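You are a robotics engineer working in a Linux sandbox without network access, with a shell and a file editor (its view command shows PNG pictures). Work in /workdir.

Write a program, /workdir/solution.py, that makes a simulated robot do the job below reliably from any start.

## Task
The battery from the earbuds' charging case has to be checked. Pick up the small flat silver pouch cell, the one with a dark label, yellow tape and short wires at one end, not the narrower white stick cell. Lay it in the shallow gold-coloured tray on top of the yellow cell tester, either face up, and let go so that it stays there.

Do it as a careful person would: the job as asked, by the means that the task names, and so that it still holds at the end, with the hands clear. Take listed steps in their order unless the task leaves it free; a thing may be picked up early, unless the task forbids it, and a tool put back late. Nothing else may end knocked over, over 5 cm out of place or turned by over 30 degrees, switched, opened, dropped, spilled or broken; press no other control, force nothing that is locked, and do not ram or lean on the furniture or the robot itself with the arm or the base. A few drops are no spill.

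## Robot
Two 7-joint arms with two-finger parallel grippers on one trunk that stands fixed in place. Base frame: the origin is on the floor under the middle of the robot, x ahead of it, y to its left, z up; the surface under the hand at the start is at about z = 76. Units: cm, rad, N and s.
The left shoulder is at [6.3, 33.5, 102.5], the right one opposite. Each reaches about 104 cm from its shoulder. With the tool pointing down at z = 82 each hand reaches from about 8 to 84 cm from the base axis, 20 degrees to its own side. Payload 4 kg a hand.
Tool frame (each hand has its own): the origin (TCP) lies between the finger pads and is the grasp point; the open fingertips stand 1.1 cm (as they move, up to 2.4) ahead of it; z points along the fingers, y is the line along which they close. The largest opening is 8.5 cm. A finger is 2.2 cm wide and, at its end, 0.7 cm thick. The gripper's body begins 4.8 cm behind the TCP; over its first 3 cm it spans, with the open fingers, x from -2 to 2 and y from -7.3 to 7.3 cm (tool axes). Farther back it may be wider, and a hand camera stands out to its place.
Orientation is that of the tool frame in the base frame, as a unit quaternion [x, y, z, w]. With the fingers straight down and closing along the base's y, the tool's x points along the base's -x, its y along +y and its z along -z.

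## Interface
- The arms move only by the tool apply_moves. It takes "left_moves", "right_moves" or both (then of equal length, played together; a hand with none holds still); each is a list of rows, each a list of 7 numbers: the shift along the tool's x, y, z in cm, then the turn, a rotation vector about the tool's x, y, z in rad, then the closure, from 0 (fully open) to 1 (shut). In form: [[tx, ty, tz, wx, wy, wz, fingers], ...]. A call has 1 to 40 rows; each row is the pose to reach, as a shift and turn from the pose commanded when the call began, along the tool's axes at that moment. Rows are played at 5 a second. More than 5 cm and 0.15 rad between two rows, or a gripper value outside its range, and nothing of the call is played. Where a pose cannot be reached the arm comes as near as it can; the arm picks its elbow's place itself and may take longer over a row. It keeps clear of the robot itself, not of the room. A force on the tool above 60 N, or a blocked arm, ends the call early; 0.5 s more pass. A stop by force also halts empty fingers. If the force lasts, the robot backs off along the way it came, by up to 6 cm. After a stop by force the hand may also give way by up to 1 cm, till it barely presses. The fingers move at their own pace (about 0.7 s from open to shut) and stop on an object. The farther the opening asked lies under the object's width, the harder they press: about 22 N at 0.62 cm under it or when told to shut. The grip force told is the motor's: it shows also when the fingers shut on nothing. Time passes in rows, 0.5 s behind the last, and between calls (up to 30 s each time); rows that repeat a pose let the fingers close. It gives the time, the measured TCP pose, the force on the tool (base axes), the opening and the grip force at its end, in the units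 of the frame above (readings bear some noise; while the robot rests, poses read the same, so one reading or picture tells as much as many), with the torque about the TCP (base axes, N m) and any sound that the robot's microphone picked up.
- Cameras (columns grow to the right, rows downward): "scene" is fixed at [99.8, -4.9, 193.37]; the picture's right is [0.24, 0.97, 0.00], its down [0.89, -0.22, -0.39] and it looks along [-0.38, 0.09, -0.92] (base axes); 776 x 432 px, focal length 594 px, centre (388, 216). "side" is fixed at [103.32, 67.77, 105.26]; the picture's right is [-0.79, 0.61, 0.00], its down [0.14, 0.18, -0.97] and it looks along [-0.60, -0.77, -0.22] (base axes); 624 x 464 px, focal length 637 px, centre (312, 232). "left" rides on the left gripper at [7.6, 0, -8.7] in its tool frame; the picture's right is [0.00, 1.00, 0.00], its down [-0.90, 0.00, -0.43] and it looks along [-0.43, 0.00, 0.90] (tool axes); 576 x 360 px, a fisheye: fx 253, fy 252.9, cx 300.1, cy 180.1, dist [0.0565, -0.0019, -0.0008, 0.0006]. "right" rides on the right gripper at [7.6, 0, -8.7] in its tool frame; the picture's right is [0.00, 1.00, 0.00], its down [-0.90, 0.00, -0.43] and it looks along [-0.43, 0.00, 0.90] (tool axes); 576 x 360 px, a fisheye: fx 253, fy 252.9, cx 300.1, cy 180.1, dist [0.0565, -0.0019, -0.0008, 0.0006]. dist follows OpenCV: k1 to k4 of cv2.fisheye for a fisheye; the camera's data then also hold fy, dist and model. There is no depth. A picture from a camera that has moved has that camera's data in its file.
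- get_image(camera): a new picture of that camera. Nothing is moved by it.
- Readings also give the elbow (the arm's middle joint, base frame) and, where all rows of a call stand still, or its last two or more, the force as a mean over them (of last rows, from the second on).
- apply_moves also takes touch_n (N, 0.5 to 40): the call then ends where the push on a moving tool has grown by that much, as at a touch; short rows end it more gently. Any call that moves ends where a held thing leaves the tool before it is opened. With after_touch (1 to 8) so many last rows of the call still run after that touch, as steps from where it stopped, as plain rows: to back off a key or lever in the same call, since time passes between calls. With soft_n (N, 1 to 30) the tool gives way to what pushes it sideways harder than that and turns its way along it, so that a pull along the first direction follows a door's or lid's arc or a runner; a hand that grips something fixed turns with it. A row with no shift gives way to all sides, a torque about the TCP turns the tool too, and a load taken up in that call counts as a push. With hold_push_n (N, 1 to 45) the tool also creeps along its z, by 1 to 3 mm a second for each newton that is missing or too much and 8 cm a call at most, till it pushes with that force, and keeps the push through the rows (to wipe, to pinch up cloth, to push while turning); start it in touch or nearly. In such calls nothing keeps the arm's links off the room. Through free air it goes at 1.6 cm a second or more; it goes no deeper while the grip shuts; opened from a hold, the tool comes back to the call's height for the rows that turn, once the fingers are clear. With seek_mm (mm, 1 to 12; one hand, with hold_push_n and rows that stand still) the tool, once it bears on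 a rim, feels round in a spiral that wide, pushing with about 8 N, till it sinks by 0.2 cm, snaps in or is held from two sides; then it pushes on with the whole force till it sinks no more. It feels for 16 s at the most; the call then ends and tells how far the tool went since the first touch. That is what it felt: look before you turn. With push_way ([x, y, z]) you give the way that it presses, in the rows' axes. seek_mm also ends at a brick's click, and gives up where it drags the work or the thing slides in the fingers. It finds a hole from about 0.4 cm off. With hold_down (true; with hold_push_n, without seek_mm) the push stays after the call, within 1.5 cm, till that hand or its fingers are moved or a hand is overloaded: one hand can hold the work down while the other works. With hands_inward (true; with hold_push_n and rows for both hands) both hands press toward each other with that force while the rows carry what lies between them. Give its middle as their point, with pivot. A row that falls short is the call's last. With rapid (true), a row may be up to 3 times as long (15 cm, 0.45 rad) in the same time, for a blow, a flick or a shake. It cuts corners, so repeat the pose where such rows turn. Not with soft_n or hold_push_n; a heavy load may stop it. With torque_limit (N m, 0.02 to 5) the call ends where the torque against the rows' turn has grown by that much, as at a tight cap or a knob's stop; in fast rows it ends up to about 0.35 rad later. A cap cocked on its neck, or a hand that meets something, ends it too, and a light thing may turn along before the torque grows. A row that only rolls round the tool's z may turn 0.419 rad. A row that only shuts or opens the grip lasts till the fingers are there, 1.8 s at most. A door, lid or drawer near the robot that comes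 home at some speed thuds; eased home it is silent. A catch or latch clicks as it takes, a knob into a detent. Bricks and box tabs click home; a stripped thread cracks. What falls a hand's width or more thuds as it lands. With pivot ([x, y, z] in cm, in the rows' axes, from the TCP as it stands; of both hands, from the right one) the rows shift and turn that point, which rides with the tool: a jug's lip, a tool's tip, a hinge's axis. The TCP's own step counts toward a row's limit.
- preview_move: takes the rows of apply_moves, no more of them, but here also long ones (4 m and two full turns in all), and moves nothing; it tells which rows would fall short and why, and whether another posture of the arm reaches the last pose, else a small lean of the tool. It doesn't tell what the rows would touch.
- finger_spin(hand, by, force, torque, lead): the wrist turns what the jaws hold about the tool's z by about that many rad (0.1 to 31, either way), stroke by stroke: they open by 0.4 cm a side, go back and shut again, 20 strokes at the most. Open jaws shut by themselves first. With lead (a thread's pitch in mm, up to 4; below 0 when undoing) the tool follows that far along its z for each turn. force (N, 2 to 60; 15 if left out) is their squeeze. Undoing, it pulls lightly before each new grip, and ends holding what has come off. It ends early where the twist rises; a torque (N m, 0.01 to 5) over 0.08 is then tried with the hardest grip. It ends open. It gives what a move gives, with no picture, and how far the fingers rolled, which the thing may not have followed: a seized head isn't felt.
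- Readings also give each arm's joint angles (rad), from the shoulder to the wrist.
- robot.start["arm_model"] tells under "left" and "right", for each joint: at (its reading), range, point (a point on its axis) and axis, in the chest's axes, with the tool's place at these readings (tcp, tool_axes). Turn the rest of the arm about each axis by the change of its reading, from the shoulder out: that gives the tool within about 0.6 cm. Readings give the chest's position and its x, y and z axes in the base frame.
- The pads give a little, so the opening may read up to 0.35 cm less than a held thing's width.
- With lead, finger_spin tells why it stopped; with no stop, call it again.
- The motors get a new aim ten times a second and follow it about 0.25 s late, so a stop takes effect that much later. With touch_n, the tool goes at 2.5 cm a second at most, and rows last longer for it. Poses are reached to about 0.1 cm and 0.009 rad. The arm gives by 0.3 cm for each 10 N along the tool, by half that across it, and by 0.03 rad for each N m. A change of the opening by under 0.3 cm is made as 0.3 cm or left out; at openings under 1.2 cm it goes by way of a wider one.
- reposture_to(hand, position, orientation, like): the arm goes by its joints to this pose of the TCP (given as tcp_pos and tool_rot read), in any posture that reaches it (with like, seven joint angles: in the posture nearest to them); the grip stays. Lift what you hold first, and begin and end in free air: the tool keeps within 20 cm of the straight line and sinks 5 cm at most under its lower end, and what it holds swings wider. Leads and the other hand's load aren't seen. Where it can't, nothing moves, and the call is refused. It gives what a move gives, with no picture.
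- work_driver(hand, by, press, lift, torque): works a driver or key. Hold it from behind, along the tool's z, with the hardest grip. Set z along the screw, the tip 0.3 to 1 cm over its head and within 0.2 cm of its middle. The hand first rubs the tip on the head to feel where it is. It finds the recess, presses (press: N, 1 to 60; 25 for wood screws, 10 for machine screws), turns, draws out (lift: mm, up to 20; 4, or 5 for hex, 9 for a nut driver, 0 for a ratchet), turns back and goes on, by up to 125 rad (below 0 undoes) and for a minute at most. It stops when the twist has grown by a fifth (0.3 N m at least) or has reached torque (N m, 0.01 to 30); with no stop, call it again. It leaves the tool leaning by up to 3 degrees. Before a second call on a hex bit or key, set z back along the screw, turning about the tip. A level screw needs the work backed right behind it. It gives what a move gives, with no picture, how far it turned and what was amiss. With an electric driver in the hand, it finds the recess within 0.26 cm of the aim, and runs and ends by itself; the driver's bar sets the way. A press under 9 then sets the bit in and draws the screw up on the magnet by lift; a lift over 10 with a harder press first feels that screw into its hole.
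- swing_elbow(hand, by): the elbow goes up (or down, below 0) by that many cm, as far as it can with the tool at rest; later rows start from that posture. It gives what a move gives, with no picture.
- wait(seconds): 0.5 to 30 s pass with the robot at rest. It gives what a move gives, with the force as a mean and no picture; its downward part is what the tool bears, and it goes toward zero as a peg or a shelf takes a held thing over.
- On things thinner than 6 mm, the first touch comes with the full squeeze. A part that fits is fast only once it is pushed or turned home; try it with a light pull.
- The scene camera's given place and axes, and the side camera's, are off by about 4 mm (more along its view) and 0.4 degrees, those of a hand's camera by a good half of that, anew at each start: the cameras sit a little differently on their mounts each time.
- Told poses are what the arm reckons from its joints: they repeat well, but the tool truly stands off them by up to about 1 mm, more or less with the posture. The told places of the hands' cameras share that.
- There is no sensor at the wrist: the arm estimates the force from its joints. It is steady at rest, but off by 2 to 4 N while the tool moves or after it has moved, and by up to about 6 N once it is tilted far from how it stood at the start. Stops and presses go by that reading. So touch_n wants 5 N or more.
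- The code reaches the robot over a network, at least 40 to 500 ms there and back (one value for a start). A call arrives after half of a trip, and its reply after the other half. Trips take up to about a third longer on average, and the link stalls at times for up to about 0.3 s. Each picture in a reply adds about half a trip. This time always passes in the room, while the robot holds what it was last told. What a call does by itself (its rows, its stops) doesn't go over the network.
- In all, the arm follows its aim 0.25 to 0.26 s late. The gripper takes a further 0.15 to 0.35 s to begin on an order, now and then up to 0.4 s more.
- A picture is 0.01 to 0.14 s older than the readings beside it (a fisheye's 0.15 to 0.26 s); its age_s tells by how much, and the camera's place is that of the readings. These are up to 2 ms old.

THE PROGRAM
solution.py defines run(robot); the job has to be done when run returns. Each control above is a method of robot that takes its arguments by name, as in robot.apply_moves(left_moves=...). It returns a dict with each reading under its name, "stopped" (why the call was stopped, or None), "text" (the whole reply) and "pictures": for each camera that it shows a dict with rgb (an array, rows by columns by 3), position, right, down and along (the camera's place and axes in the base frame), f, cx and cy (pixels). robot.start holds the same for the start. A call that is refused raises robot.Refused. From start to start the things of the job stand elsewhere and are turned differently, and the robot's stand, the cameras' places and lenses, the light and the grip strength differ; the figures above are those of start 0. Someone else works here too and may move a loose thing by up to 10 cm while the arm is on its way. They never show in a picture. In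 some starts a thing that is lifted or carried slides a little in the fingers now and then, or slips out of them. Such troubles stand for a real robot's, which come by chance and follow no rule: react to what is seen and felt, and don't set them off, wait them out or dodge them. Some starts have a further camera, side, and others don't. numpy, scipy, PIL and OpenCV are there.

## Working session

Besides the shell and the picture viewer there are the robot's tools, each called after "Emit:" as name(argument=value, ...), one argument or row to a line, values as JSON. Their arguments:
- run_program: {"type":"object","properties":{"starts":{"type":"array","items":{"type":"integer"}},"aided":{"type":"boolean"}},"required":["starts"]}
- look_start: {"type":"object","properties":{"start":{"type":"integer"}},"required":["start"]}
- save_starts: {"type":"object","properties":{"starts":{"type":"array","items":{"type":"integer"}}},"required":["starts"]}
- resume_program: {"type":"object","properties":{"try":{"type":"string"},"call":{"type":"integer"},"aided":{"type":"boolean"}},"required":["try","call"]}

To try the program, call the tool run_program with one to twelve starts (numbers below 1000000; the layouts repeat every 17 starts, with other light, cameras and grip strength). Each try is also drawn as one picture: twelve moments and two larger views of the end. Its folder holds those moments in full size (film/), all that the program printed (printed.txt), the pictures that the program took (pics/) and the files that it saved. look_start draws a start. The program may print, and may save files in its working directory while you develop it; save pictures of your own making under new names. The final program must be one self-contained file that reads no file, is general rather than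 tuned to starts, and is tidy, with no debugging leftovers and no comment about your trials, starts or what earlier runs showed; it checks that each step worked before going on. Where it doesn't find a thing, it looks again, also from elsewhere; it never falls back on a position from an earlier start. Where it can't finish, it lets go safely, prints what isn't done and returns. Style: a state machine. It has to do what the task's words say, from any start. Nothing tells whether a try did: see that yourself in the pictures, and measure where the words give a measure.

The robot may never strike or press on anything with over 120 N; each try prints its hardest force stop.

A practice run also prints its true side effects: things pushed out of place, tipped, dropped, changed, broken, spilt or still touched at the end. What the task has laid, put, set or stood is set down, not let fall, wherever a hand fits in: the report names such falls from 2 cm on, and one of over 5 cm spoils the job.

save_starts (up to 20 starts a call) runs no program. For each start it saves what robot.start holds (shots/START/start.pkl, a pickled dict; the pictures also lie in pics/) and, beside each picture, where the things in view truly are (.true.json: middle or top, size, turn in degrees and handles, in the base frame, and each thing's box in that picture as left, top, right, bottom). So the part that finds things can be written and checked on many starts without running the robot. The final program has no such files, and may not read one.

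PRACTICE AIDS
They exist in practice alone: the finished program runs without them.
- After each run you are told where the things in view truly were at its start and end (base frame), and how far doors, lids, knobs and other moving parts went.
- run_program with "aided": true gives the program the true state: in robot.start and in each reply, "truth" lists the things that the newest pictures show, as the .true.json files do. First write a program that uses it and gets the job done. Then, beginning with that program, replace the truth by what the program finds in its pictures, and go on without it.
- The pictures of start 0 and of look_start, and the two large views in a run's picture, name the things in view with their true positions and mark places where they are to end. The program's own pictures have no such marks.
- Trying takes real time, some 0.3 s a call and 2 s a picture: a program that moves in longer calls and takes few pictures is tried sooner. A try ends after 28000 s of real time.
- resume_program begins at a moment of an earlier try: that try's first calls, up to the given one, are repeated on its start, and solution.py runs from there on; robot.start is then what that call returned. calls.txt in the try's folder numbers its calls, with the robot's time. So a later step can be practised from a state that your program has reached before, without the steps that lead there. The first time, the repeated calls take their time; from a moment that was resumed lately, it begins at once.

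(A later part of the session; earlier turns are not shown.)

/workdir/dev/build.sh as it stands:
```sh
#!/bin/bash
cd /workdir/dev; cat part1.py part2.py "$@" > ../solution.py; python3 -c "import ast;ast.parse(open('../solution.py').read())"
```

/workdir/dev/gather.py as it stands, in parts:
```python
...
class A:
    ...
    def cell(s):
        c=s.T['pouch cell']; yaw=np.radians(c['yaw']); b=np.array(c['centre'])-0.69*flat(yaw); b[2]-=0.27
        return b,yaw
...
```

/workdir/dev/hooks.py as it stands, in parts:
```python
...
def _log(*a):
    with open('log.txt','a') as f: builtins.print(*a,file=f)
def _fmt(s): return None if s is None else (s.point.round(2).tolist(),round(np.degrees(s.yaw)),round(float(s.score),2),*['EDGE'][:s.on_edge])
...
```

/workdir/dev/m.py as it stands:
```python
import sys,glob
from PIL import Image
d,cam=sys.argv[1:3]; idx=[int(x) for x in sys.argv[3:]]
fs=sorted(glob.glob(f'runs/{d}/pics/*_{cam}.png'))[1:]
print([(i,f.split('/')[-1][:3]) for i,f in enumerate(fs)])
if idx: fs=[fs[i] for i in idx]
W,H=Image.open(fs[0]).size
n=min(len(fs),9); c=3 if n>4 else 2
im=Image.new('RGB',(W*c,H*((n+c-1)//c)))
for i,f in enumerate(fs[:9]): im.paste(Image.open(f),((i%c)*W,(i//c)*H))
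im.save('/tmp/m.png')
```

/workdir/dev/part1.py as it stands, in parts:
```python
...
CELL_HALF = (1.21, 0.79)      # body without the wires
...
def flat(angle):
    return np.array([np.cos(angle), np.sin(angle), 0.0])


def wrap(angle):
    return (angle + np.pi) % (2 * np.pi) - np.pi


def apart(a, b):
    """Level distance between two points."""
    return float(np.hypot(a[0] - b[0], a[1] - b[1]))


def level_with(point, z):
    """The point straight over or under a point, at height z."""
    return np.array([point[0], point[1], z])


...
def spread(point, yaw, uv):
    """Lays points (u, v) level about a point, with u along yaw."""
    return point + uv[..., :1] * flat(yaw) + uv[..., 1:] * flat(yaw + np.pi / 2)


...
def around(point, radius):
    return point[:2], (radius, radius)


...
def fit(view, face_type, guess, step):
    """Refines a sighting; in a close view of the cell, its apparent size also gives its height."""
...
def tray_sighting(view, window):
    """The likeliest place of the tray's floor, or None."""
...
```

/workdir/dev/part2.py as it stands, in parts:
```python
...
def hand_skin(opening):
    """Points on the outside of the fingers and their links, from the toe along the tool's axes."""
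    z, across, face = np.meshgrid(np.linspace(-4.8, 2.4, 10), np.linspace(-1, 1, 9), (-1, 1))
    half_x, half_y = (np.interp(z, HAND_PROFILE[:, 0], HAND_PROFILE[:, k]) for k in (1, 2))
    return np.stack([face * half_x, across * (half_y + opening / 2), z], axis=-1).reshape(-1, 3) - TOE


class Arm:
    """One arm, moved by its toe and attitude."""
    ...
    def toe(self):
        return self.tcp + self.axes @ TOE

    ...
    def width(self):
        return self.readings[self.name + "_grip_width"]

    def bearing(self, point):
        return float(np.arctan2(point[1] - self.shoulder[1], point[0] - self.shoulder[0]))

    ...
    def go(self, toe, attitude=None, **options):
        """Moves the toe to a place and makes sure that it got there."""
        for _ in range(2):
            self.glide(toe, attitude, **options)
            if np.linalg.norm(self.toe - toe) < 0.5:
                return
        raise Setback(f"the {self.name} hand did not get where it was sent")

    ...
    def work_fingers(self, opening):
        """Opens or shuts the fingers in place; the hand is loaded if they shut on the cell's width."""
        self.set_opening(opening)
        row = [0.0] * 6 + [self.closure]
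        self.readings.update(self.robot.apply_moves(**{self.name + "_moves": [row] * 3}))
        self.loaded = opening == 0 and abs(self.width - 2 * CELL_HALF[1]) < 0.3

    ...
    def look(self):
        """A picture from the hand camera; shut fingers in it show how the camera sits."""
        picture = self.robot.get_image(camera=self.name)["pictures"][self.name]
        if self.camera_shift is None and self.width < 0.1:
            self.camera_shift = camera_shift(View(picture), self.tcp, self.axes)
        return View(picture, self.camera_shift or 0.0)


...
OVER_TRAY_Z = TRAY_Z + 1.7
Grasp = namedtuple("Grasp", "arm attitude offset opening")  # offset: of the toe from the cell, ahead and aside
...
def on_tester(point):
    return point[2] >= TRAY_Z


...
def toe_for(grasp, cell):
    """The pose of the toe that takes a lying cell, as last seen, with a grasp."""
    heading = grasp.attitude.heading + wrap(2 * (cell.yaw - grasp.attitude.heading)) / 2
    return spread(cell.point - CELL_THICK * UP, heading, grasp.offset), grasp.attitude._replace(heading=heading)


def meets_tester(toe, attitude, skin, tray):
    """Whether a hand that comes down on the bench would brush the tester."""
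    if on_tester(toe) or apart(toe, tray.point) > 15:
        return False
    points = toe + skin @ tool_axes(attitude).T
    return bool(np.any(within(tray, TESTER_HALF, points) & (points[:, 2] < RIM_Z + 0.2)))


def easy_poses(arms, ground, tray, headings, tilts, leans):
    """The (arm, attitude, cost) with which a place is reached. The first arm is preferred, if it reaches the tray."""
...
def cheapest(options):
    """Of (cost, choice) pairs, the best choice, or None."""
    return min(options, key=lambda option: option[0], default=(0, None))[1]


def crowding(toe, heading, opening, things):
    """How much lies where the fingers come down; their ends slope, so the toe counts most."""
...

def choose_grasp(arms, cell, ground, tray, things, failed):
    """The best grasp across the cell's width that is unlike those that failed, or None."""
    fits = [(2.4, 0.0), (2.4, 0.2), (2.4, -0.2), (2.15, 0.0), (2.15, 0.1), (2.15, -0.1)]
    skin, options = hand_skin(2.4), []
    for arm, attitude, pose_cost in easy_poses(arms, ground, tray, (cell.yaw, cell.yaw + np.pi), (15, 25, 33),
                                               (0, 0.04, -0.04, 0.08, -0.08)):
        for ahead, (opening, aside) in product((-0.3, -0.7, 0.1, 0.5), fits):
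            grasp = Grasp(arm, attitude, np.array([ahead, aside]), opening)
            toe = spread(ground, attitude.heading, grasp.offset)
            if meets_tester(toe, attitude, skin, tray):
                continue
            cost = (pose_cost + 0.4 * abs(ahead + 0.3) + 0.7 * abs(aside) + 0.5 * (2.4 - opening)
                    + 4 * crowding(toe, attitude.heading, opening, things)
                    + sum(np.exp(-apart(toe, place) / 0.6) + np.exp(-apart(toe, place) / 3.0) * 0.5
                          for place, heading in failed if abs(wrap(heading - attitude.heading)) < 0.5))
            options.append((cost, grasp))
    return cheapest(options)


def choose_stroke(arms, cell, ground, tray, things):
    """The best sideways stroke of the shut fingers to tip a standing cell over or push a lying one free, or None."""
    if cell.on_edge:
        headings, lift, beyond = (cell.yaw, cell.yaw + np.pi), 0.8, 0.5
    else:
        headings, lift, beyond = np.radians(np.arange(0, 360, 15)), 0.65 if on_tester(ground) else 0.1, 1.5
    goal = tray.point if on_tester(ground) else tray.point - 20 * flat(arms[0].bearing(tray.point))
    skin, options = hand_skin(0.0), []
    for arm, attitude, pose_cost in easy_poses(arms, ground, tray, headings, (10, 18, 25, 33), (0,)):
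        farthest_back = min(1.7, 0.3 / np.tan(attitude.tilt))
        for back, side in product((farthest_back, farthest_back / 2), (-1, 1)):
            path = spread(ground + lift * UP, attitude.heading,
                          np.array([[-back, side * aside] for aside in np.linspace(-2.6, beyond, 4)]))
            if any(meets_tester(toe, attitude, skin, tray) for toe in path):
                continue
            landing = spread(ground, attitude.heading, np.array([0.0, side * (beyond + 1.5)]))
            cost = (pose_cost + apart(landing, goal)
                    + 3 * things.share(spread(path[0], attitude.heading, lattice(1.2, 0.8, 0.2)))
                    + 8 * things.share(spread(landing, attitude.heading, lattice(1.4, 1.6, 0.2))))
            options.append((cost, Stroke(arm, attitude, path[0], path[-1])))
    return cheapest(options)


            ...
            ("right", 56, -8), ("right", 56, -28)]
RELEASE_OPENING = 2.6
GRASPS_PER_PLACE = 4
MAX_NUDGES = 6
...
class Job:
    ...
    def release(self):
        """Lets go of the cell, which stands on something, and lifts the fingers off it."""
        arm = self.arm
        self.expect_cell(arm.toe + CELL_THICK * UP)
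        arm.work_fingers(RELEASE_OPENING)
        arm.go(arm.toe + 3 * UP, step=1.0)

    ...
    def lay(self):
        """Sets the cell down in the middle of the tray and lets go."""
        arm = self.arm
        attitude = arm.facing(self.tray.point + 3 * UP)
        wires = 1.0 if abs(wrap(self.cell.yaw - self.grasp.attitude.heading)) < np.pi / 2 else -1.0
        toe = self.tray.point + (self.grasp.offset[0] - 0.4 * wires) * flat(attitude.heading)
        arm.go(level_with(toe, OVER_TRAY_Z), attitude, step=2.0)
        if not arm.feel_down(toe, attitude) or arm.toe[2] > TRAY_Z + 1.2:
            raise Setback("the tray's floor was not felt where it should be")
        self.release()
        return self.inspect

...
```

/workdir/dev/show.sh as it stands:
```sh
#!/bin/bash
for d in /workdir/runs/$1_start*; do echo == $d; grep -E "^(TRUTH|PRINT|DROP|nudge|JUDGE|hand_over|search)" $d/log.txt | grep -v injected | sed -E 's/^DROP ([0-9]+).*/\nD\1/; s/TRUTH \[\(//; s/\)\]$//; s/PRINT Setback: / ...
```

```bash
cd /workdir; grep -v "  mv" runs/014_start13/log.txt | awk '/DROP 1/,0' | cut -c1-200 | head -30; python3 dev/m.py 014_start13 left 4 5 6 7; cp /tmp/m.png /tmp/m13.png; grep -v "  mv" runs/014_start11/log.txt | awk '/DROP 3/,0' | cut -c1-200 | head -30; python3 dev/m.py 014_start11 left 10 11 12 13
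```

```text
DROP 1 [70.6 16.9 80.7] [22. 25. -2.]
PRINT Setback: injected
find_dropped t 42.0 cell ([70.54, 16.93, 76.65], -9, 0.57) tray  
TRUTH [([72.3, 15.8, 76.8], 16.0, 123, [76.0, 77.7])]
     see [([71.69, 15.32, 81.24], 99, 0.31), ([72.56, 14.6, 76.28], 91, 0.29)]
     see [([74.82, 17.55, 77.09], 9, 0.51), ([71.71, 14.93, 82.41], 84, 0.5)]
inspect t 45.4 cell ([70.54, 16.93, 76.65], -9, 0.57) tray  
stand_back t 48.5 cell ([70.54, 16.93, 76.65], -9, 0.57) tray  
     see [([72.84, 14.73, 76.65], 88, 0.37), ([76.14, -10.29, 76.65], -179, 0.24)]
     see [([78.93, 17.87, 77.68], 8, 0.65), ([75.39, 17.29, 77.68], -170, 0.56)]
     see [([76.47, -9.27, 81.25], -179, 0.25), ([76.69, -7.52, 81.25], 177, 0.24)]
     see [([72.19, 15.57, 76.65], 7, 0.49), ([75.72, 19.0, 76.65], -85, 0.29)]
     see [([73.67, 17.51, 77.68], 8, 0.45), ([71.81, 15.68, 77.68], 8, 0.41)]
     see [([66.13, -1.84, 81.25], -15, 0.19), ([71.02, -11.82, 81.25], 91, 0.19)]
     see [([74.58, -1.14, 76.92], 170, 0.36), ([74.06, 15.89, 76.65], 14, 0.34)]
     see [([78.64, 16.28, 77.68], 9, 0.73), ([71.84, 14.89, 77.68], 21, 0.52)]
     see [([76.05, -4.66, 79.98], 168, 0.36), ([73.1, -5.64, 82.6], -90, 0.26)]
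survey t 48.5 cell ([72.19, 15.57, 76.65], 7, 0.49) tray ([71.92, -7.89, 80.7], 90, 0.66) 
     see [([72.06, 15.06, 80.81], 99, 0.31), ([72.57, 14.61, 75.98], 91, 0.31)]
     see [([74.79, 17.46, 77.72], 9, 0.51), ([72.05, 14.63, 83.01], 87, 0.5)]
inspect t 55.2 cell ([72.19, 15.57, 76.65], 7, 0.49) tray  
stand_back t 58.3 cell ([72.19, 15.57, 76.65], 7, 0.49) tray  
     see [([72.85, 14.73, 76.65], 88, 0.37), ([78.92, 18.18, 76.65], -2, 0.24)]
     see [([78.93, 17.87, 77.68], 8, 0.65), ([75.4, 17.29, 77.68], -170, 0.56)]
     see [([76.47, -9.26, 81.25], -179, 0.25), ([76.68, -6.91, 81.25], 179, 0.23)]
     see [([72.15, 15.6, 76.65], 9, 0.48), ([75.72, 19.01, 76.65], -86, 0.28)]
     see [([73.8, 17.49, 77.68], 9, 0.47), ([71.8, 15.7, 77.68], 10, 0.4)]
     see [([71.42, -11.83, 81.25], 90, 0.19), ([69.99, -11.79, 81.25], 90, 0.18)]
     see [([74.68, -1.32, 77.06], 170, 0.35), ([74.06, 15.9, 76.65], 13, 0.33)]
     see [([78.64, 16.29, 77.68], 10, 0.74), ([71.83, 14.89, 77.68], 21, 0.52)]
[(0, '007'), (1, '012'), (2, '014'), (3, '017'), (4, '033'), (5, '036'), (6, '040'), (7, '043'), (8, '047'), (9, '050'), (10, '054'), (11, '059'), (12, '064'), (13, '069')]
DROP 3 [68.2  5.3 80.7] [-14.  25. -10.]
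PRINT Setback: injected
find_dropped t 92.1 cell ([68.15, 5.3, 76.65], 9, 0.57) tray  
TRUTH [([67.7, 5.8, 77.9], -50.0, 90, [76.0, 79.8])]
     see [([66.49, 5.9, 75.77], -2, 0.48), ([66.49, 5.98, 77.0], -3, 0.45)]
     see [([76.94, 16.81, 76.18], 8, 0.57), ([76.15, 16.02, 78.03], 8, 0.51)]
inspect t 94.5 cell ([66.49, 5.9, 75.77], -2, 0.48) tray  
plan t 94.5 cell ([66.49, 5.9, 76.65], -2, 0.48) tray  ('left', array([-2., 25.,  0.]), array([0.5, 0.1]), 2.15, np.float64(-0.1))
     see [([66.4, 6.22, 77.38], -56, 0.57), ([67.46, 4.93, 76.15], 109, 0.3)]
     see [([65.98, 5.94, 75.15], 4, 0.41), ([68.22, 5.51, 75.15], 78, 0.22)]
approach t 101.5 cell ([66.01, 6.18, 76.65], -1, 0.52) tray  
   EXC Setback('a finger came down on something')
take t 105.7 cell ([66.01, 6.18, 76.65], -1, 0.52) tray  
PRINT Setback: a finger came down on something
recover t 106.6 cell ([66.01, 6.18, 76.65], -1, 0.52) tray  
     see [([68.75, 5.9, 76.88], 177, 0.32), ([68.72, 5.91, 77.0], 176, 0.32)]
     see [([77.01, 16.87, 76.18], 8, 0.54), ([79.11, 17.25, 76.18], 10, 0.46)]
inspect t 110.0 cell ([66.01, 6.18, 76.65], -1, 0.52) tray  
stand_back t 113.5 cell ([66.01, 6.18, 76.65], -1, 0.52) tray  
     see [([65.69, 5.65, 76.65], -7, 0.43), ([67.78, 5.42, 76.65], 169, 0.33)]
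     see [([78.43, 17.59, 77.68], -170, 0.64), ([65.65, 5.81, 77.68], 3, 0.44)]
     see [([79.85, -8.38, 81.25], 180, 0.29), ([79.85, -6.36, 81.25], 174, 0.28)]
     see [([80.42, 18.41, 76.65], -171, 0.43), ([68.27, 6.33, 76.65], -4, 0.39)]
     see [([77.52, 16.87, 77.68], 10, 0.56), ([69.01, 7.02, 77.68], -105, 0.48)]
     see []
     see [([64.87, 10.5, 76.65], -43, 0.52), ([62.54, 10.82, 75.15], 16, 0.42)]
     see [([67.42, 7.54, 78.15], -36, 0.49), ([67.5, 6.44, 77.88], 122, 0.34)]
     see [([82.07, -11.13, 82.75], -180, 0.28), ([82.0, -11.04, 82.7], -180, 0.28)]
survey t 113.5 cell ([64.87, 10.5, 76.65], -43, 0.52) tray ([75.8, -8.02, 80.7], 90, 0.32) 
     see [([68.38, 6.38, 75.32], -5, 0.32), ([68.04, 6.6, 77.0], -11, 0.3)]
[(0, '007'), (1, '012'), (2, '015'), (3, '017'), (4, '032'), (5, '035'), (6, '037'), (7, '052'), (8, '055'), (9, '057'), (10, '072'), (11, '075'), (12, '077'), (13, '085'), (14, '088'), (15, '091'), (16, '095'), (17, '098'), (18, '102'), (19, '105'), (20, '109'), (21, '113'), (22, '117'), (23, '136'), (24, '140'), (25, '144')]
```

View /tmp/m13.png

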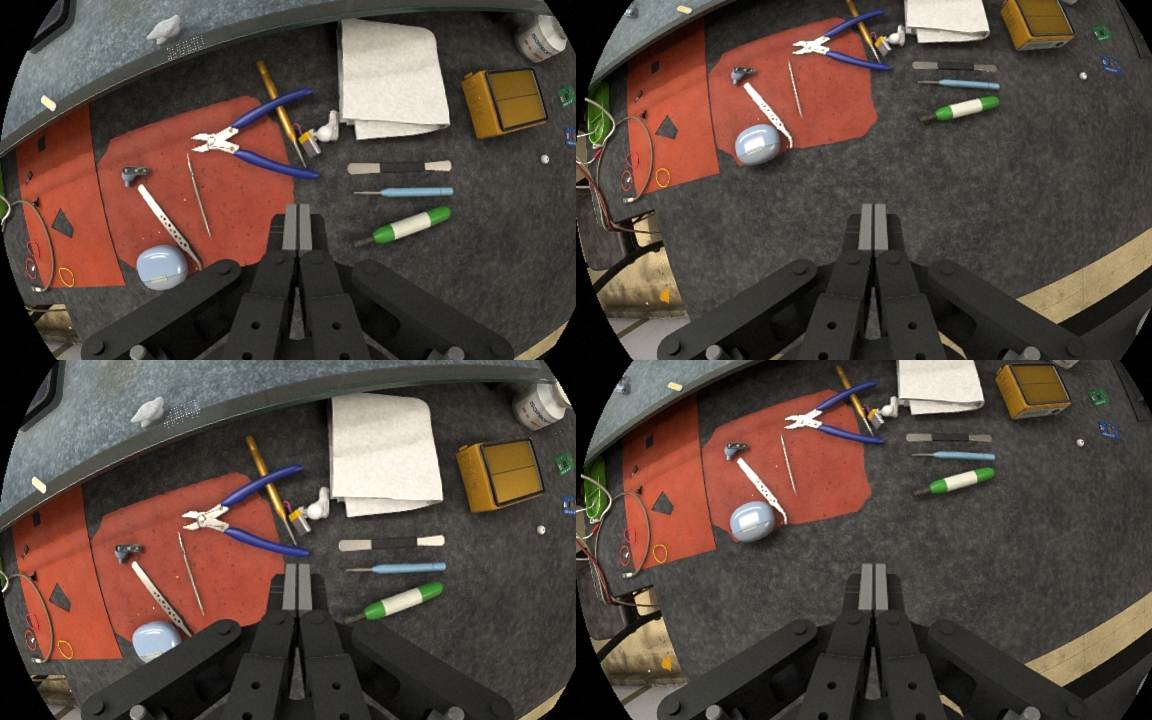

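View /tmp/m.png

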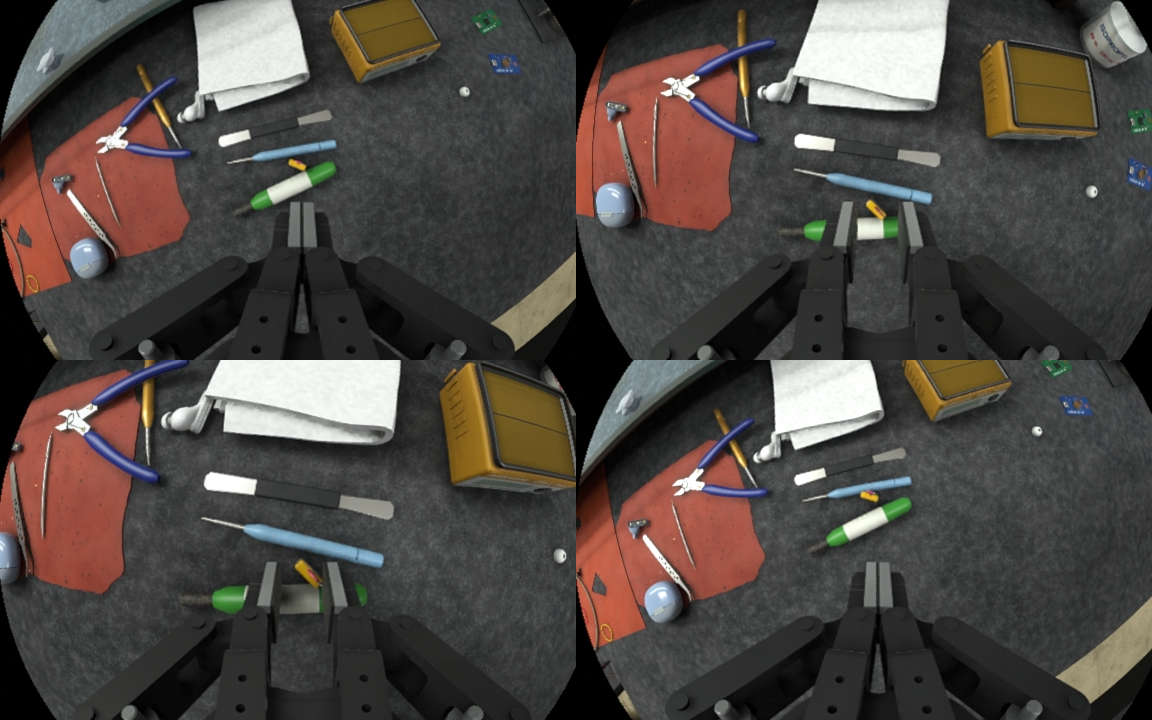

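```bash
cd /workdir/dev; cat > inject_move.py <<'E'

# ======== practice-only: beliefs made stale, as if things had been moved
_ev={'survey':'cell','plan':'cell','approach':'cell','take':'tray','carry':'tray','aim':'tray'}
_g=[None]
def _wrapm(name):
    f=getattr(Job,name)
    def g(self):
        r=f(self)
        if _g[0] is None: _g[0]=np.random.default_rng(int(abs(self.robot.start['left_tcp_pos'][0])*1000))
        if name in _ev and self.cell is not None and self.tray is not None:
            what=_ev.pop(name); s=getattr(self,what)
            d=_g[0].uniform(2,10)*flat(_g[0].uniform(1.7,4.6))
            setattr(self,what,s._replace(point=s.point+d)); _log('PRINT MOVED',name,what,d.round(1))
        return r
    setattr(Job,name,g)
for _n in list(_ev): _wrapm(_n)
_print0=print
def print(*a):
    _log('PRINT',*a); _print0(*a)
E
cat > inject_reach.py <<'E'

# ======== practice-only: each arm keeps to its side
_slack=Arm.slack
def _s(self,toe,attitude):
    return -5.0 if toe[0]>66 and self.side*toe[1]<-3 else _slack(self,toe,attitude)
Arm.slack=_s
E
./build.sh hooks.py inject_move.py
```

```text
(no output)
```

Emit:
run_program(
  starts=[1,3,6,14],
  aided=true,
)

```text
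start 1: the program ran to its end; ended at 201 s after 127 calls; force stops 0; side effects: none; picture: runs/015_start1/film.png
truly, at the start (base frame, cm): pouch cell middle [71.8, 19.2, 76.4], turned -164.0 degrees; cell tester tray top [76.5, -13.0, 80.7], turned -90.0 degrees; blue charging case lid middle [66.4, 29.3, 77.4], turned to -0.0 degrees (shut 0.0, open 105.0); earbud charging case middle [68.8, 29.4, 77.4], turned 93.0 degrees; silicone ear tip middle [68.0, -21.0, 76.3], turned -98.0 degrees; tweezer leaf middle [72.8, 27.7, 76.5], turned to 3.0 degrees (shut 0.0, open 3.0); cell test button middle [73.0, -15.9, 78.4], slid to -0.0 (shut 0.0, open 0.2); tweezers middle [72.0, 27.5, 76.2], turned -152.0 degrees; steel prying pick middle [74.5, 23.2, 76.3], turned 1.0 degrees; charging circuit board middle [69.5, -30.5, 76.2], turned -104.0 degrees; torn rubber mat middle [74.8, 24.7, 76.1], turned -90.0 degrees; cell tester middle [76.5, -13.0, 78.6], turned -90.0 degrees; cleaning brush middle [66.0, 3.1, 76.7], turned -88.0 degrees; rubber band middle [68.9, 47.0, 76.4]; pliers handle middle [76.5, 15.6, 76.5], turned to -0.0 degrees (shut 0.0, open 25.0); rubber band middle [68.2, 48.5, 76.3]
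truly, at the end (base frame, cm): pouch cell middle [76.4, -12.8, 81.0], turned 147.0 degrees; cell tester tray top [76.6, -13.1, 80.7], turned -90.0 degrees; cleaning brush middle [66.0, 3.1, 76.7], turned -88.0 degrees; precision screwdriver middle [69.6, 1.9, 76.4], turned 76.0 degrees; metal spudger middle [72.2, 1.4, 76.2], turned -102.0 degrees; cell tester middle [76.6, -13.1, 78.6], turned -90.0 degrees; white earbud middle [78.2, 8.6, 76.7], turned 162.0 degrees; silicone ear tip middle [68.0, -21.0, 76.3], turned -98.0 degrees; silicone ear tip middle [77.6, 10.1, 76.5], turned 162.0 degrees; cleaning cloth middle [81.8, 0.3, 77.2], its own corners [[78.3, 7.0, 76.3], [77.8, 6.4, 76.9], [76.1, 6.0, 77.1], [77.4, 6.4, 78.0]], 28% lying open; pliers handle middle [76.5, 15.6, 76.5], turned to -0.0 degrees (shut 0.0, open 25.0); nipper pliers middle [80.7, 15.8, 76.8], turned -100.0 degrees; precision screwdriver middle [80.7, 12.5, 76.4], turned -171.0 degrees; white charging case lid middle [92.4, -8.4, 86.3], turned to -0.0 degrees (shut 0.0, open 105.0); steel prying pick middle [74.5, 23.2, 76.3], turned 1.0 degrees; cotton wad middle [87.6, 19.5, 85.4]
truly, parts that move: blue charging case lid turns from 0 (shut) to 105 (open) degrees: -0 at the start, -0 to -0 on the way, -0 at the end; tweezer leaf turns from 0 (shut) to 3 (open) degrees: 3 at the start, 3 to 3 on the way, 3 at the end; cell test button slides from 0 (shut) to 2 (open) mm: -0 at the start, -0 to -0 on the way, -0 at the end; pliers handle turns from 0 (shut) to 25 (open) degrees: -0 at the start, -0 to -0 on the way, -0 at the end; white charging case lid turns from 0 (shut) to 105 (open) degrees: -0 at the start, -0 to -0 on the way, -0 at the end
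Setback: the cell is no longer where it was
Setback: the fingers did not close on the cell
Setback: a finger came down on something
Setback: a finger came down on something
Setback: the fingers did not close on the cell
Setback: the fingers did not close on the cell
Done: the pouch cell lies in the tester's tray.

start 3: the program ran to its end; ended at 94 s after 65 calls; force stops 0; side effects: none; picture: runs/015_start3/film.png
truly, at the start (base frame, cm): pouch cell middle [70.5, 24.0, 76.4], turned -73.0 degrees; cell tester tray top [76.5, -8.0, 80.7], turned -90.0 degrees; silicone ear tip middle [68.0, -16.0, 76.3], turned -98.0 degrees; blue charging case lid middle [66.4, 34.3, 77.4], turned to -0.0 degrees (shut 0.0, open 105.0); charging circuit board middle [69.5, -25.5, 76.2], turned -104.0 degrees; earbud charging case middle [68.8, 34.4, 77.4], turned 93.0 degrees; cell tester middle [76.5, -8.0, 78.6], turned -90.0 degrees; cleaning brush middle [66.0, 8.1, 76.7], turned -88.0 degrees; tweezer leaf middle [72.8, 32.7, 76.5], turned to 3.0 degrees (shut 0.0, open 3.0); tweezers middle [72.0, 32.5, 76.2], turned -152.0 degrees; steel prying pick middle [74.5, 28.2, 76.3], turned 1.0 degrees; charging circuit board middle [76.0, -26.5, 76.2], turned -82.0 degrees; torn rubber mat middle [74.8, 29.7, 76.1], turned -90.0 degrees; precision screwdriver middle [69.6, 6.9, 76.4], turned 76.0 degrees; pliers handle middle [76.5, 20.6, 76.5], turned to -0.0 degrees (shut 0.0, open 25.0); metal spudger middle [72.2, 6.4, 76.2], turned -102.0 degrees
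truly, at the end (base frame, cm): pouch cell middle [76.7, -8.3, 81.0], turned -31.0 degrees; cell tester tray top [76.5, -8.0, 80.7], turned -90.0 degrees; cleaning brush middle [66.0, 8.1, 76.7], turned -88.0 degrees; precision screwdriver middle [69.6, 6.9, 76.4], turned 76.0 degrees; metal spudger middle [72.2, 6.4, 76.2], turned -102.0 degrees; cell tester middle [76.5, -8.0, 78.6], turned -90.0 degrees; silicone ear tip middle [68.0, -16.0, 76.3], turned -98.0 degrees; white earbud middle [78.2, 13.6, 76.7], turned 162.0 degrees; silicone ear tip middle [77.6, 15.1, 76.5], turned 162.0 degrees; cleaning cloth middle [81.9, 5.4, 77.2], its own corners [[78.3, 11.9, 76.3], [77.8, 11.4, 76.9], [76.1, 10.9, 77.2], [78.3, 12.0, 78.0]], 28% lying open; pliers handle middle [76.5, 20.6, 76.5], turned to -0.0 degrees (shut 0.0, open 25.0); nipper pliers middle [80.7, 20.8, 76.8], turned -101.0 degrees; precision screwdriver middle [80.7, 17.5, 76.4], turned -171.0 degrees; white charging case lid middle [92.4, -3.4, 86.3], turned to -0.0 degrees (shut 0.0, open 105.0); steel prying pick middle [74.5, 28.2, 76.3], turned 1.0 degrees; charging circuit board middle [69.5, -25.5, 76.2], turned -104.0 degrees
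truly, parts that move: blue charging case lid turns from 0 (shut) to 105 (open) degrees: -0 at the start, -0 to -0 on the way, -0 at the end; tweezer leaf turns from 0 (shut) to 3 (open) degrees: 3 at the start, 3 to 3 on the way, 3 at the end; pliers handle turns from 0 (shut) to 25 (open) degrees: -0 at the start, -0 to -0 on the way, -0 at the end; white charging case lid turns from 0 (shut) to 105 (open) degrees: -0 at the start, -0 to -0 on the way, -0 at the end; cell test button slides from 0 (shut) to 2 (open) mm: -0 at the start, -0 to -0 on the way, -0 at the end; soldering heat dial turns from 0 (shut) to 270 (open) degrees: 0 at the start, 0 to 0 on the way, 0 at the end
Setback: the cell is no longer where it was
Done: the pouch cell lies in the tester's tray.

start 6: the program ran to its end; ended at 87 s after 69 calls; force stops 0; side effects: none; picture: runs/015_start6/film.png
truly, at the start (base frame, cm): pouch cell middle [73.2, 18.1, 76.4], turned -30.0 degrees; cell tester tray top [76.5, -13.0, 80.7], turned -90.0 degrees; silicone ear tip middle [68.0, -21.0, 76.3], turned -98.0 degrees; charging circuit board middle [69.5, -30.5, 76.2], turned -104.0 degrees; blue charging case lid middle [66.4, 29.3, 77.4], turned to -0.0 degrees (shut 0.0, open 105.0); cell test button middle [73.0, -15.9, 78.4], slid to -0.0 (shut 0.0, open 0.2); earbud charging case middle [68.8, 29.4, 77.4], turned 93.0 degrees; cell tester middle [76.5, -13.0, 78.6], turned -90.0 degrees; tweezer leaf middle [72.8, 27.7, 76.5], turned to 3.0 degrees (shut 0.0, open 3.0); charging circuit board middle [76.0, -31.5, 76.2], turned -82.0 degrees; tweezers middle [72.0, 27.5, 76.2], turned -152.0 degrees; steel prying pick middle [74.5, 23.2, 76.3], turned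 1.0 degrees; cleaning brush middle [66.0, 3.1, 76.7], turned -88.0 degrees; torn rubber mat middle [74.8, 24.7, 76.1], turned -90.0 degrees; precision screwdriver middle [69.6, 1.9, 76.4], turned 76.0 degrees; pliers handle middle [76.5, 15.6, 76.5], turned to -0.0 degrees (shut 0.0, open 25.0)
truly, at the end (base frame, cm): pouch cell middle [76.8, -13.2, 81.0], turned -33.0 degrees; cell tester tray top [76.5, -13.0, 80.7], turned -90.0 degrees; cleaning brush middle [66.0, 3.1, 76.7], turned -88.0 degrees; precision screwdriver middle [69.6, 1.9, 76.4], turned 76.0 degrees; metal spudger middle [72.2, 1.5, 76.2], turned -102.0 degrees; cell tester middle [76.5, -13.0, 78.6], turned -90.0 degrees; white earbud middle [78.2, 8.6, 76.7], turned 162.0 degrees; silicone ear tip middle [68.0, -21.0, 76.3], turned -98.0 degrees; silicone ear tip middle [77.6, 10.1, 76.5], turned 162.0 degrees; cleaning cloth middle [81.9, 0.4, 77.2], its own corners [[78.3, 7.0, 76.3], [77.8, 6.4, 76.9], [76.1, 5.9, 77.2], [78.3, 7.0, 78.0]], 28% lying open; pliers handle middle [76.5, 15.7, 76.5], turned to -0.0 degrees (shut 0.0, open 25.0); nipper pliers middle [80.7, 15.8, 76.8], turned -101.0 degrees; precision screwdriver middle [80.7, 12.5, 76.4], turned -171.0 degrees; white charging case lid middle [92.4, -8.4, 86.3], turned to -0.0 degrees (shut 0.0, open 105.0); steel prying pick middle [74.5, 23.2, 76.3], turned 1.0 degrees; cotton wad middle [87.6, 19.5, 85.4]
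truly, parts that move: blue charging case lid turns from 0 (shut) to 105 (open) degrees: -0 at the start, -0 to -0 on the way, -0 at the end; cell test button slides from 0 (shut) to 2 (open) mm: -0 at the start, -0 to -0 on the way, -0 at the end; tweezer leaf turns from 0 (shut) to 3 (open) degrees: 3 at the start, 3 to 3 on the way, 3 at the end; pliers handle turns from 0 (shut) to 25 (open) degrees: -0 at the start, -0 to -0 on the way, -0 at the end; white charging case lid turns from 0 (shut) to 105 (open) degrees: -0 at the start, -0 to -0 on the way, -0 at the end
Setback: the cell is no longer where it was
Setback: the fingers did not close on the cell
Done: the pouch cell lies in the tester's tray.

start 14: the program ran to its end; ended at 191 s after 96 calls; force stops 0; side effects: none; picture: runs/015_start14/film.png
truly, at the start (base frame, cm): pouch cell middle [72.5, 20.2, 76.4], turned 105.0 degrees; cell tester tray top [76.5, -13.0, 80.7], turned -90.0 degrees; silicone ear tip middle [68.0, -21.0, 76.3], turned -98.0 degrees; cell test button middle [73.0, -15.9, 78.4], slid to -0.0 (shut 0.0, open 0.2); charging circuit board middle [69.5, -30.5, 76.2], turned -104.0 degrees; cell tester middle [76.5, -13.0, 78.6], turned -90.0 degrees; cleaning brush middle [66.0, 3.1, 76.7], turned -88.0 degrees; precision screwdriver middle [69.6, 1.9, 76.4], turned 76.0 degrees; blue charging case lid middle [66.4, 29.3, 77.4], turned to -0.0 degrees (shut 0.0, open 105.0); earbud charging case middle [68.8, 29.4, 77.4], turned 93.0 degrees; metal spudger middle [72.2, 1.4, 76.2], turned -102.0 degrees; charging circuit board middle [76.0, -31.5, 76.2], turned -82.0 degrees; tweezer leaf middle [72.8, 27.7, 76.5], turned to 3.0 degrees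 (shut 0.0, open 3.0); tweezers middle [72.0, 27.5, 76.2], turned -152.0 degrees; steel prying pick middle [74.5, 23.2, 76.3], turned 1.0 degrees; alcohol dispenser middle [84.5, -25.0, 79.9], turned -90.0 degrees
truly, at the end (base frame, cm): pouch cell middle [72.8, -13.0, 76.3], turned 68.0 degrees; cell tester tray top [76.5, -13.0, 80.7], turned -90.0 degrees; cell test button middle [73.0, -15.9, 78.4], slid to -0.0 (shut 0.0, open 0.2); cell tester middle [76.5, -13.0, 78.6], turned -90.0 degrees; silicone ear tip middle [68.0, -21.0, 76.3], turned -98.0 degrees; precision screwdriver middle [69.6, 1.9, 76.4], turned 76.0 degrees; charging circuit board middle [69.5, -30.5, 76.2], turned -104.0 degrees; cleaning brush middle [66.0, 3.1, 76.7], turned -88.0 degrees; metal spudger middle [72.2, 1.4, 76.2], turned -102.0 degrees; alcohol dispenser middle [84.5, -25.0, 79.9], turned -90.0 degrees; charging circuit board middle [76.0, -31.5, 76.2], turned -82.0 degrees; cleaning cloth middle [81.9, 0.4, 77.2], its own corners [[78.3, 6.9, 76.3], [77.8, 6.4, 76.9], [76.1, 5.9, 77.2], [78.3, 7.0, 78.0]], 28% lying open; white charging case lid middle [92.4, -8.4, 86.3], turned to -0.0 degrees (shut 0.0, open 105.0); earbud charging case middle [94.7, -7.8, 86.3], turned 104.0 degrees; length of solder wire middle [82.1, -35.2, 76.0], turned -80.0 degrees; earbud stem cover middle [78.0, 7.6, 76.3], turned 162.0 degrees
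truly, parts that move: cell test button slides from 0 (shut) to 2 (open) mm: -0 at the start, -0 to -0 on the way, -0 at the end; blue charging case lid turns from 0 (shut) to 105 (open) degrees: -0 at the start, -0 to -0 on the way, -0 at the end; tweezer leaf turns from 0 (shut) to 3 (open) degrees: 3 at the start, 3 to 3 on the way, 3 at the end; pliers handle turns from 0 (shut) to 25 (open) degrees: -0 at the start, -0 to -0 on the way, -0 at the end; white charging case lid turns from 0 (shut) to 105 (open) degrees: -0 at the start, -0 to -0 on the way, -0 at the end; soldering heat dial turns from 0 (shut) to 270 (open) degrees: 0 at the start, 0 to 0 on the way, 0 at the end
Setback: the cell is no longer where it was
Setback: a finger came down on something
Setback: the right hand did not get where it was sent
Not done: the pouch cell was not seen lying in the tray, because the cell lies where neither hand can take it.
```

```bash
cd /workdir; dev/show.sh 015; for d in runs/015*; do grep -v "^ " $d/log.txt | cut -d' ' -f1 | tr '\n' ' '; echo; done
```

```text
== /workdir/runs/015_start1
search|PRINT MOVED survey cell [-2.1 -0.8  0. ]|PRINT MOVED plan cell [-3.5  7.9  0. ]|!the cell is no longer where it was|PRINT MOVED approach cell [-9.7  0.   0. ]|!noclose|PRINT MOVED take tray [-2.8 -0.8  0. ]|PRINT MOVED carry tray [-1.1  2.3  0. ]|PRINT MOVED aim tray [-2.9  4.6  0. ]|!ontop|!ontop|!noclose|!noclose|NUDGE|

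== /workdir/runs/015_start14
search|PRINT MOVED survey cell [-6.2 -6.6  0. ]|PRINT MOVED plan cell [-1.6  8.3  0. ]|!the cell is no longer where it was|PRINT MOVED approach cell [-5.6 -3.9  0. ]|!ontop|PRINT MOVED take tray [-1.2  4.9  0. ]|PRINT MOVED carry tray [-0.7  1.9  0. ]|PRINT MOVED aim tray [-4.8 -1.3  0. ]|NUDGE|NUDGE|NUDGE|NUDGE|NUDGE|!the right

== /workdir/runs/015_start3
search|PRINT MOVED survey cell [-3.5  3.   0. ]|PRINT MOVED plan cell [-5.6  0.3  0. ]|!the cell is no longer where it was|PRINT MOVED approach cell [-1.2  3.4  0. ]|PRINT MOVED take tray [-2.9  0.3  0. ]|PRINT MOVED carry tray [-3.4  0.7  0. ]|PRINT MOVED aim tray [-6.3  0.5  0. ]|PRINT Done: the pouch cell lies in the tester's

== /workdir/runs/015_start6
search|PRINT MOVED survey cell [-2.2  2.6  0. ]|PRINT MOVED plan cell [-8.   3.7  0. ]|!the cell is no longer where it was|PRINT MOVED approach cell [-3.1  4.4  0. ]|!noclose|PRINT MOVED take tray [-3.  -2.7  0. ]|PRINT MOVED carry tray [-1.4 -4.   0. ]|PRINT MOVED aim tray [-2.8  8.7  0. ]|PRINT Done: the pouch cell lies in the

search survey PRINT inspect plan PRINT approach PRINT recover inspect inspect plan approach PRINT take PRINT recover inspect inspect plan approach take PRINT carry PRINT aim PRINT lay inspect inspect plan approach take PRINT recover inspect plan approach take PRINT recover inspect plan approach take PRINT recover inspect plan approach take PRINT recover inspect plan nudge inspect plan approach take carry aim lay inspect plan PRINT withdraw 
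search survey PRINT inspect inspect plan PRINT approach PRINT recover inspect inspect plan approach PRINT take PRINT recover inspect inspect plan approach take PRINT carry PRINT aim PRINT lay inspect plan nudge inspect plan nudge inspect plan nudge inspect plan nudge inspect plan nudge PRINT recover inspect plan PRINT give_up 
search survey PRINT inspect inspect plan PRINT approach PRINT recover inspect inspect plan approach PRINT take PRINT carry PRINT aim PRINT aim aim lay inspect plan approach take carry aim lay inspect plan PRINT withdraw 
search survey PRINT inspect inspect plan PRINT approach PRINT recover inspect inspect plan approach PRINT take PRINT recover inspect inspect plan approach take PRINT carry PRINT aim PRINT aim aim lay inspect plan PRINT withdraw 
```

```bash
cd /workdir; awk '/MOVED aim/,0' runs/015_start14/log.txt | grep -v " see" | cut -c1-150 | head -60; python3 dev/m.py 015_start14 left; python3 dev/m.py 015_start14 right
```

```text
PRINT MOVED aim tray [-4.8 -1.3  0. ]
     mv left 5 [ 71.67 -14.57  82.28] err [-0.07 -0.06 -0.12] [-36.  25.   1.] w 1.61  [1.3, 0.9, -1.0]
     mv left 22 [ 71.84 -14.51  81.18] err [ 0.09 -0.    2.08] [-36.  25.   0.] w 1.61 stopped in row 12 (left hand): the force on the tool changed by
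     mv left 14 [ 71.8  -14.52  81.18] err [ 0.05 -0.01  2.08] [-36.  25.   0.] w 1.61 stopped in row 6 (left hand): the force on the tool changed by 
     mv left 3 [ 71.77 -14.49  84.16] err [-0.02  0.03 -0.02] [-36.  25.  -0.] w 2.6  [1.3, 0.5, -0.9]
lay t 90.0 cell ([71.8, -14.52, 81.73], 104, 0.77) tray  
     mv left 2 [ 71.76 -14.52  87.99] err [-0.01 -0.03 -0.01] [-36.  25.  -0.] w 2.6  [1.8, 1.2, -0.8]
     mv left 2 [ 67.81 -11.57  90.75] err [0.05 0.   0.02] [-36.  25.   0.] w 0.0  [2.0, -0.4, -1.2]
inspect t 92.6 cell ([71.27, -15.3, 76.71], 82, 0.96) tray  
plan t 92.6 cell ([71.27, -15.31, 76.65], 82, 0.96) tray  
     mv left 7 [ 70.78 -17.99  82.79] err [-0.03 -0.09  0.09] [ 0. 33. -0.] w 0.0  [2.0, 0.9, 0.0]
     mv left 14 [ 70.81 -17.85  76.1 ] err [ 0.    0.05 -0.1 ] [ 0. 33. -0.] w 0.0  [2.8, 0.1, 1.6]
     mv left 14 [ 70.81 -13.76  76.26] err [0.   0.04 0.06] [ 0. 33. -0.] w 0.0  [2.7, -1.2, -0.2]
     mv left 2 [ 70.79 -13.81  79.21] err [-0.02 -0.05 -0.05] [ 0. 33. -0.] w 0.0  [2.2, -0.1, -1.5]
nudge t 105.8 cell ([70.81, -13.81, 76.65], 82, 0.96) tray  
     mv left 3 [ 70.84 -13.78  87.99] err [ 0.05  0.04 -0.01] [ 0. 33. -0.] w 0.0  [1.1, 0.4, -0.5]
     mv left 7 [ 66.83 -10.82  87.99] err [ 0.06  0.04 -0.01] [-36.  25.   0.] w 0.0  [-0.1, -1.2, -0.2]
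inspect t 109.8 cell ([72.1, -12.2, 75.94], 71, 0.84) tray  
plan t 109.8 cell ([72.02, -12.22, 76.65], 71, 0.84) tray  
     mv left 20 [41.71 39.88 99.16] err [-0.29 -0.12  0.16] [-36.  25.   0.] w 0.0  [1.0, -0.7, -0.9]
     mv right 6 [ 49.99 -26.98  95.98] err [-0.01  0.02 -0.02] [180.  -0.   0.] w 0.0  [0.2, -1.3, -0.9]
     mv right 14 [ 49.97 -26.99  96.03] err [-0.02  0.    0.04] [97. 12.  0.] w 0.0  [0.3, -0.1, 0.9]
     mv right 14 [ 50.06 -27.01  96.06] err [ 0.06 -0.01  0.06] [15. 24.  0.] w 0.0  [2.1, 0.3, -1.7]
     mv right 1 [ 50.03 -26.94  95.92] err [ 0.03  0.06 -0.08] [ 8. 25. -0.] w 0.0  [2.0, 1.4, -1.3]
     mv right 8 [ 67.39 -15.76  87.87] err [-0.06 -0.11 -0.13] [-0. 10. -0.] w 0.0  [1.2, 0.9, -1.4]
     mv right 3 [ 70.3  -14.81  82.73] err [-0.02  0.    0.03] [ 0. 10.  0.] w 0.0  [1.2, -0.3, 0.1]
     mv right 14 [ 70.32 -14.83  76.17] err [-0.   -0.01 -0.03] [ 0. 10.  0.] w 0.0  [1.9, 0.5, 0.8]
     mv right 14 [ 70.28 -10.73  76.3 ] err [-0.04 -0.01  0.1 ] [ 0. 10.  0.] w 0.0  [0.6, -1.2, 1.8]
     mv right 2 [ 70.29 -10.75  79.23] err [ 0.01 -0.02 -0.07] [ 0. 10.  0.] w 0.0  [1.5, -0.6, -2.4]
nudge t 140.4 cell ([70.32, -10.72, 76.65], 71, 0.84) tray  
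     mv right 3 [ 70.27 -10.74  88.01] err [-0.02  0.02  0.01] [ 0. 10.  0.] w 0.0  [0.4, -0.2, -0.4]
     mv right 6 [ 65.54 -12.3   88.02] err [-0.07  0.08  0.02] [19. 25. -0.] w 0.0  [-0.6, 1.4, -0.1]
inspect t 143.8 cell ([72.29, -9.8, 76.3], 68, 0.78) tray  
plan t 143.8 cell ([72.23, -9.82, 76.65], 68, 0.78) tray  
     mv right 6 [70.61 -7.18 82.67] err [ 0.07  0.04 -0.03] [ 0. 10. -0.] w 0.0  [0.1, 0.4, 1.7]
     mv right 13 [70.52 -7.27 76.14] err [-0.01 -0.05 -0.06] [ 0. 10. -0.] w 0.0  [2.4, -0.7, 0.3]
     mv right 14 [ 70.57 -11.31  76.27] err [0.03 0.01 0.07] [ 0. 10. -0.] w 0.0  [1.8, 1.6, 1.6]
     mv right 2 [ 70.54 -11.38  79.26] err [-0.03 -0.07 -0.01] [ 0. 10. -0.] w 0.0  [-0.1, 1.5, -0.5]
nudge t 158.2 cell ([70.53, -11.32, 76.65], 68, 0.78) tray  
     mv right 3 [ 70.57 -11.37  87.99] err [ 0.03  0.01 -0.01] [ 0. 10.  0.] w 0.0  [-0.6, -0.8, -0.6]
     mv right 5 [ 65.82 -12.9   88.01] err [0.01 0.05 0.01] [19. 25.  0.] w 0.0  [1.8, 0.8, 1.3]
inspect t 161.5 cell ([72.45, -11.58, 75.15], 71, 0.64) tray  
plan t 161.5 cell ([72.24, -11.6, 76.65], 71, 0.64) tray  
     mv right 5 [70.58 -9.04 82.68] err [ 0.04 -0.05 -0.02] [-0. 10. -0.] w 0.0  [-0.1, -0.9, 1.1]
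     mv right 13 [70.5  -8.99 76.21] err [-0.05  0.    0.01] [-0. 10. -0.] w 0.0  [1.4, 0.1, -0.2]
     mv right 14 [ 70.66 -13.07  76.25] err [0.11 0.02 0.05] [-0. 10. -0.] w 0.0  [1.0, 1.2, 1.2]
     mv right 2 [ 70.64 -13.11  79.2 ] err [-0.02 -0.04 -0.05] [-0. 10. -0.] w 0.0  [0.9, 0.9, -0.6]
nudge t 174.1 cell ([70.54, -13.1, 76.65], 71, 0.64) tray  
     mv right 3 [ 70.59 -13.1   88.01] err [-0.05  0.01  0.01] [-0. 10. -0.] w 0.0  [0.0, 0.5, -1.7]
     mv right 5 [ 65.69 -14.55  87.99] err [-0.09  0.05 -0.01] [18. 25.  0.] w 0.0  [0.5, 1.4, 0.2]
inspect t 177.3 cell ([72.64, -13.5, 75.15], 70, 0.56) tray  
plan t 177.3 cell ([72.43, -13.51, 76.65], 70, 0.56) tray  
     mv right 5 [ 70.84 -10.94  82.61] err [ 0.11 -0.04 -0.09] [-0. 10.  0.] w 0.0  [-0.1, 0.9, 0.8]
     mv right 13 [ 70.83 -10.99  80.16] err [ 0.11 -0.08  3.96] [-0. 10.  0.] w 0.0 stopped in row 9 (right hand): the force on the tool changed by as
     mv right 8 [ 70.81 -10.97  80.08] err [ 0.09 -0.06  3.88] [-0. 10.  0.] w 0.0 stopped in row 3 (right hand): the force on the tool changed by as 
   EXC Setback('the right hand did not get where it was sent')
nudge t 186.0 cell ([72.43, -13.51, 76.65], 70, 0.56) tray  
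PRINT Setback: the right hand did not get where it was sent
     mv right 1 [ 70.78 -11.    81.54] err [-0.03 -0.03 -0.05] [-0. 10. -0.] w 0.0  [1.6, 1.4, -2.4]
recover t 187.0 cell ([72.43, -13.51, 76.65], 70, 0.56) tray  
[(0, '007'), (1, '012'), (2, '015'), (3, '017'), (4, '022'), (5, '025'), (6, '027'), (7, '030'), (8, '038'), (9, '040'), (10, '043'), (11, '045'), (12, '057'), (13, '067'), (14, '076')]
[(0, '085'), (1, '095'), (2, '104'), (3, '112'), (4, '120')]
```

```bash
cd /workdir/dev; python3 - <<'E'
p=open('part2.py').read()
def rep(a,b):
    global p
    assert a in p, a
    p=p.replace(a,b)
rep('''        """Opens or shuts the fingers in place; the hand is loaded if they shut on the cell's width."""''',
    '''        """Opens or shuts the fingers in place; the hand is loaded if they shut on the cell's width or length."""''')
rep("self.loaded = opening == 0 and abs(self.width - 2 * CELL_HALF[1]) < 0.3",
    "self.loaded = opening == 0 and any(abs(self.width - 2 * half) < 0.3 for half in CELL_HALF)")
rep("wrap(2 * (cell.yaw - grasp.attitude.heading)) / 2","wrap(4 * (cell.yaw - grasp.attitude.heading)) / 4")
old=p[p.index("def choose_grasp("):p.index("def choose_stroke(")]
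rep(old,'''def choose_grasp(arms, cell, ground, tray, things, failed):
    """The best grasp unlike those that failed, or None: across the cell's width, at need across its length."""
    fits = [(0.8, 0.0), (0.8, 0.2), (0.8, -0.2), (0.55, 0.0), (0.55, 0.1), (0.55, -0.1)]  # play, aside
    options = []
    for span, turn, span_cost in ((2 * CELL_HALF[1], 0.0, 0.0), (2 * CELL_HALF[0], np.pi / 2, 5.0)):
        skin, headings = hand_skin(span + 0.8), (cell.yaw + turn, cell.yaw + turn + np.pi)
        poses = easy_poses(arms, ground, tray, headings, (15, 25, 33), (0, 0.04, -0.04, 0.08, -0.08))
        for (arm, attitude, pose_cost), ahead, (play, aside) in product(poses, (-0.3, -0.7, 0.1, 0.5), fits):
            grasp = Grasp(arm, attitude, np.array([ahead, aside]), span + play)
            toe = spread(ground, attitude.heading, grasp.offset)
            if meets_tester(toe, attitude, skin, tray):
                continue
            cost = (span_cost + pose_cost + 0.4 * abs(ahead + 0.3) + 0.7 * abs(aside) - 0.5 * play
                    + 4 * crowding(toe, attitude.heading, grasp.opening, things)
                    + sum(np.exp(-apart(toe, place) / 0.6) + np.exp(-apart(toe, place) / 3.0) * 0.5
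                          for place, heading in failed if abs(wrap(heading - attitude.heading)) < 0.5))
            options.append((cost, grasp))
    return cheapest(options)


''')
rep("    goal = tray.point if on_tester(ground) else tray.point - 20 * flat(arms[0].bearing(tray.point))\n","")
rep("cost = (pose_cost + apart(landing, goal)\n","cost = (pose_cost + apart(landing, tray.point) * (1 if on_tester(ground) else -1)\n")
rep("RELEASE_OPENING = 2.6\n","")
rep("arm.work_fingers(RELEASE_OPENING)","arm.work_fingers(arm.width + 1.0)")
rep('''        wires = 1.0 if abs(wrap(self.cell.yaw - self.grasp.attitude.heading)) < np.pi / 2 else -1.0
        toe = self.tray.point + (self.grasp.offset[0] - 0.4 * wires) * flat(attitude.heading)
        arm.go(level_with(toe, OVER_TRAY_Z), attitude, step=2.0)
''','''        wires = flat(self.cell.yaw - self.grasp.attitude.heading + attitude.heading)
        toe = self.tray.point + self.grasp.offset[0] * flat(attitude.heading) - 0.4 * wires
        arm.go(level_with(toe, OVER_TRAY_Z), attitude, step=2.0)
        v = arm.look(); _log('PRINT OVER', _fmt(self.tray), _fmt(fit(v, TrayFace, self.tray, 0.3)), _fmt(tray_sighting(v, around(self.tray.point, 12))))
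''')
open('part2.py','w').write(p)
E
./build.sh hooks.py
```

```text
(no output)
```

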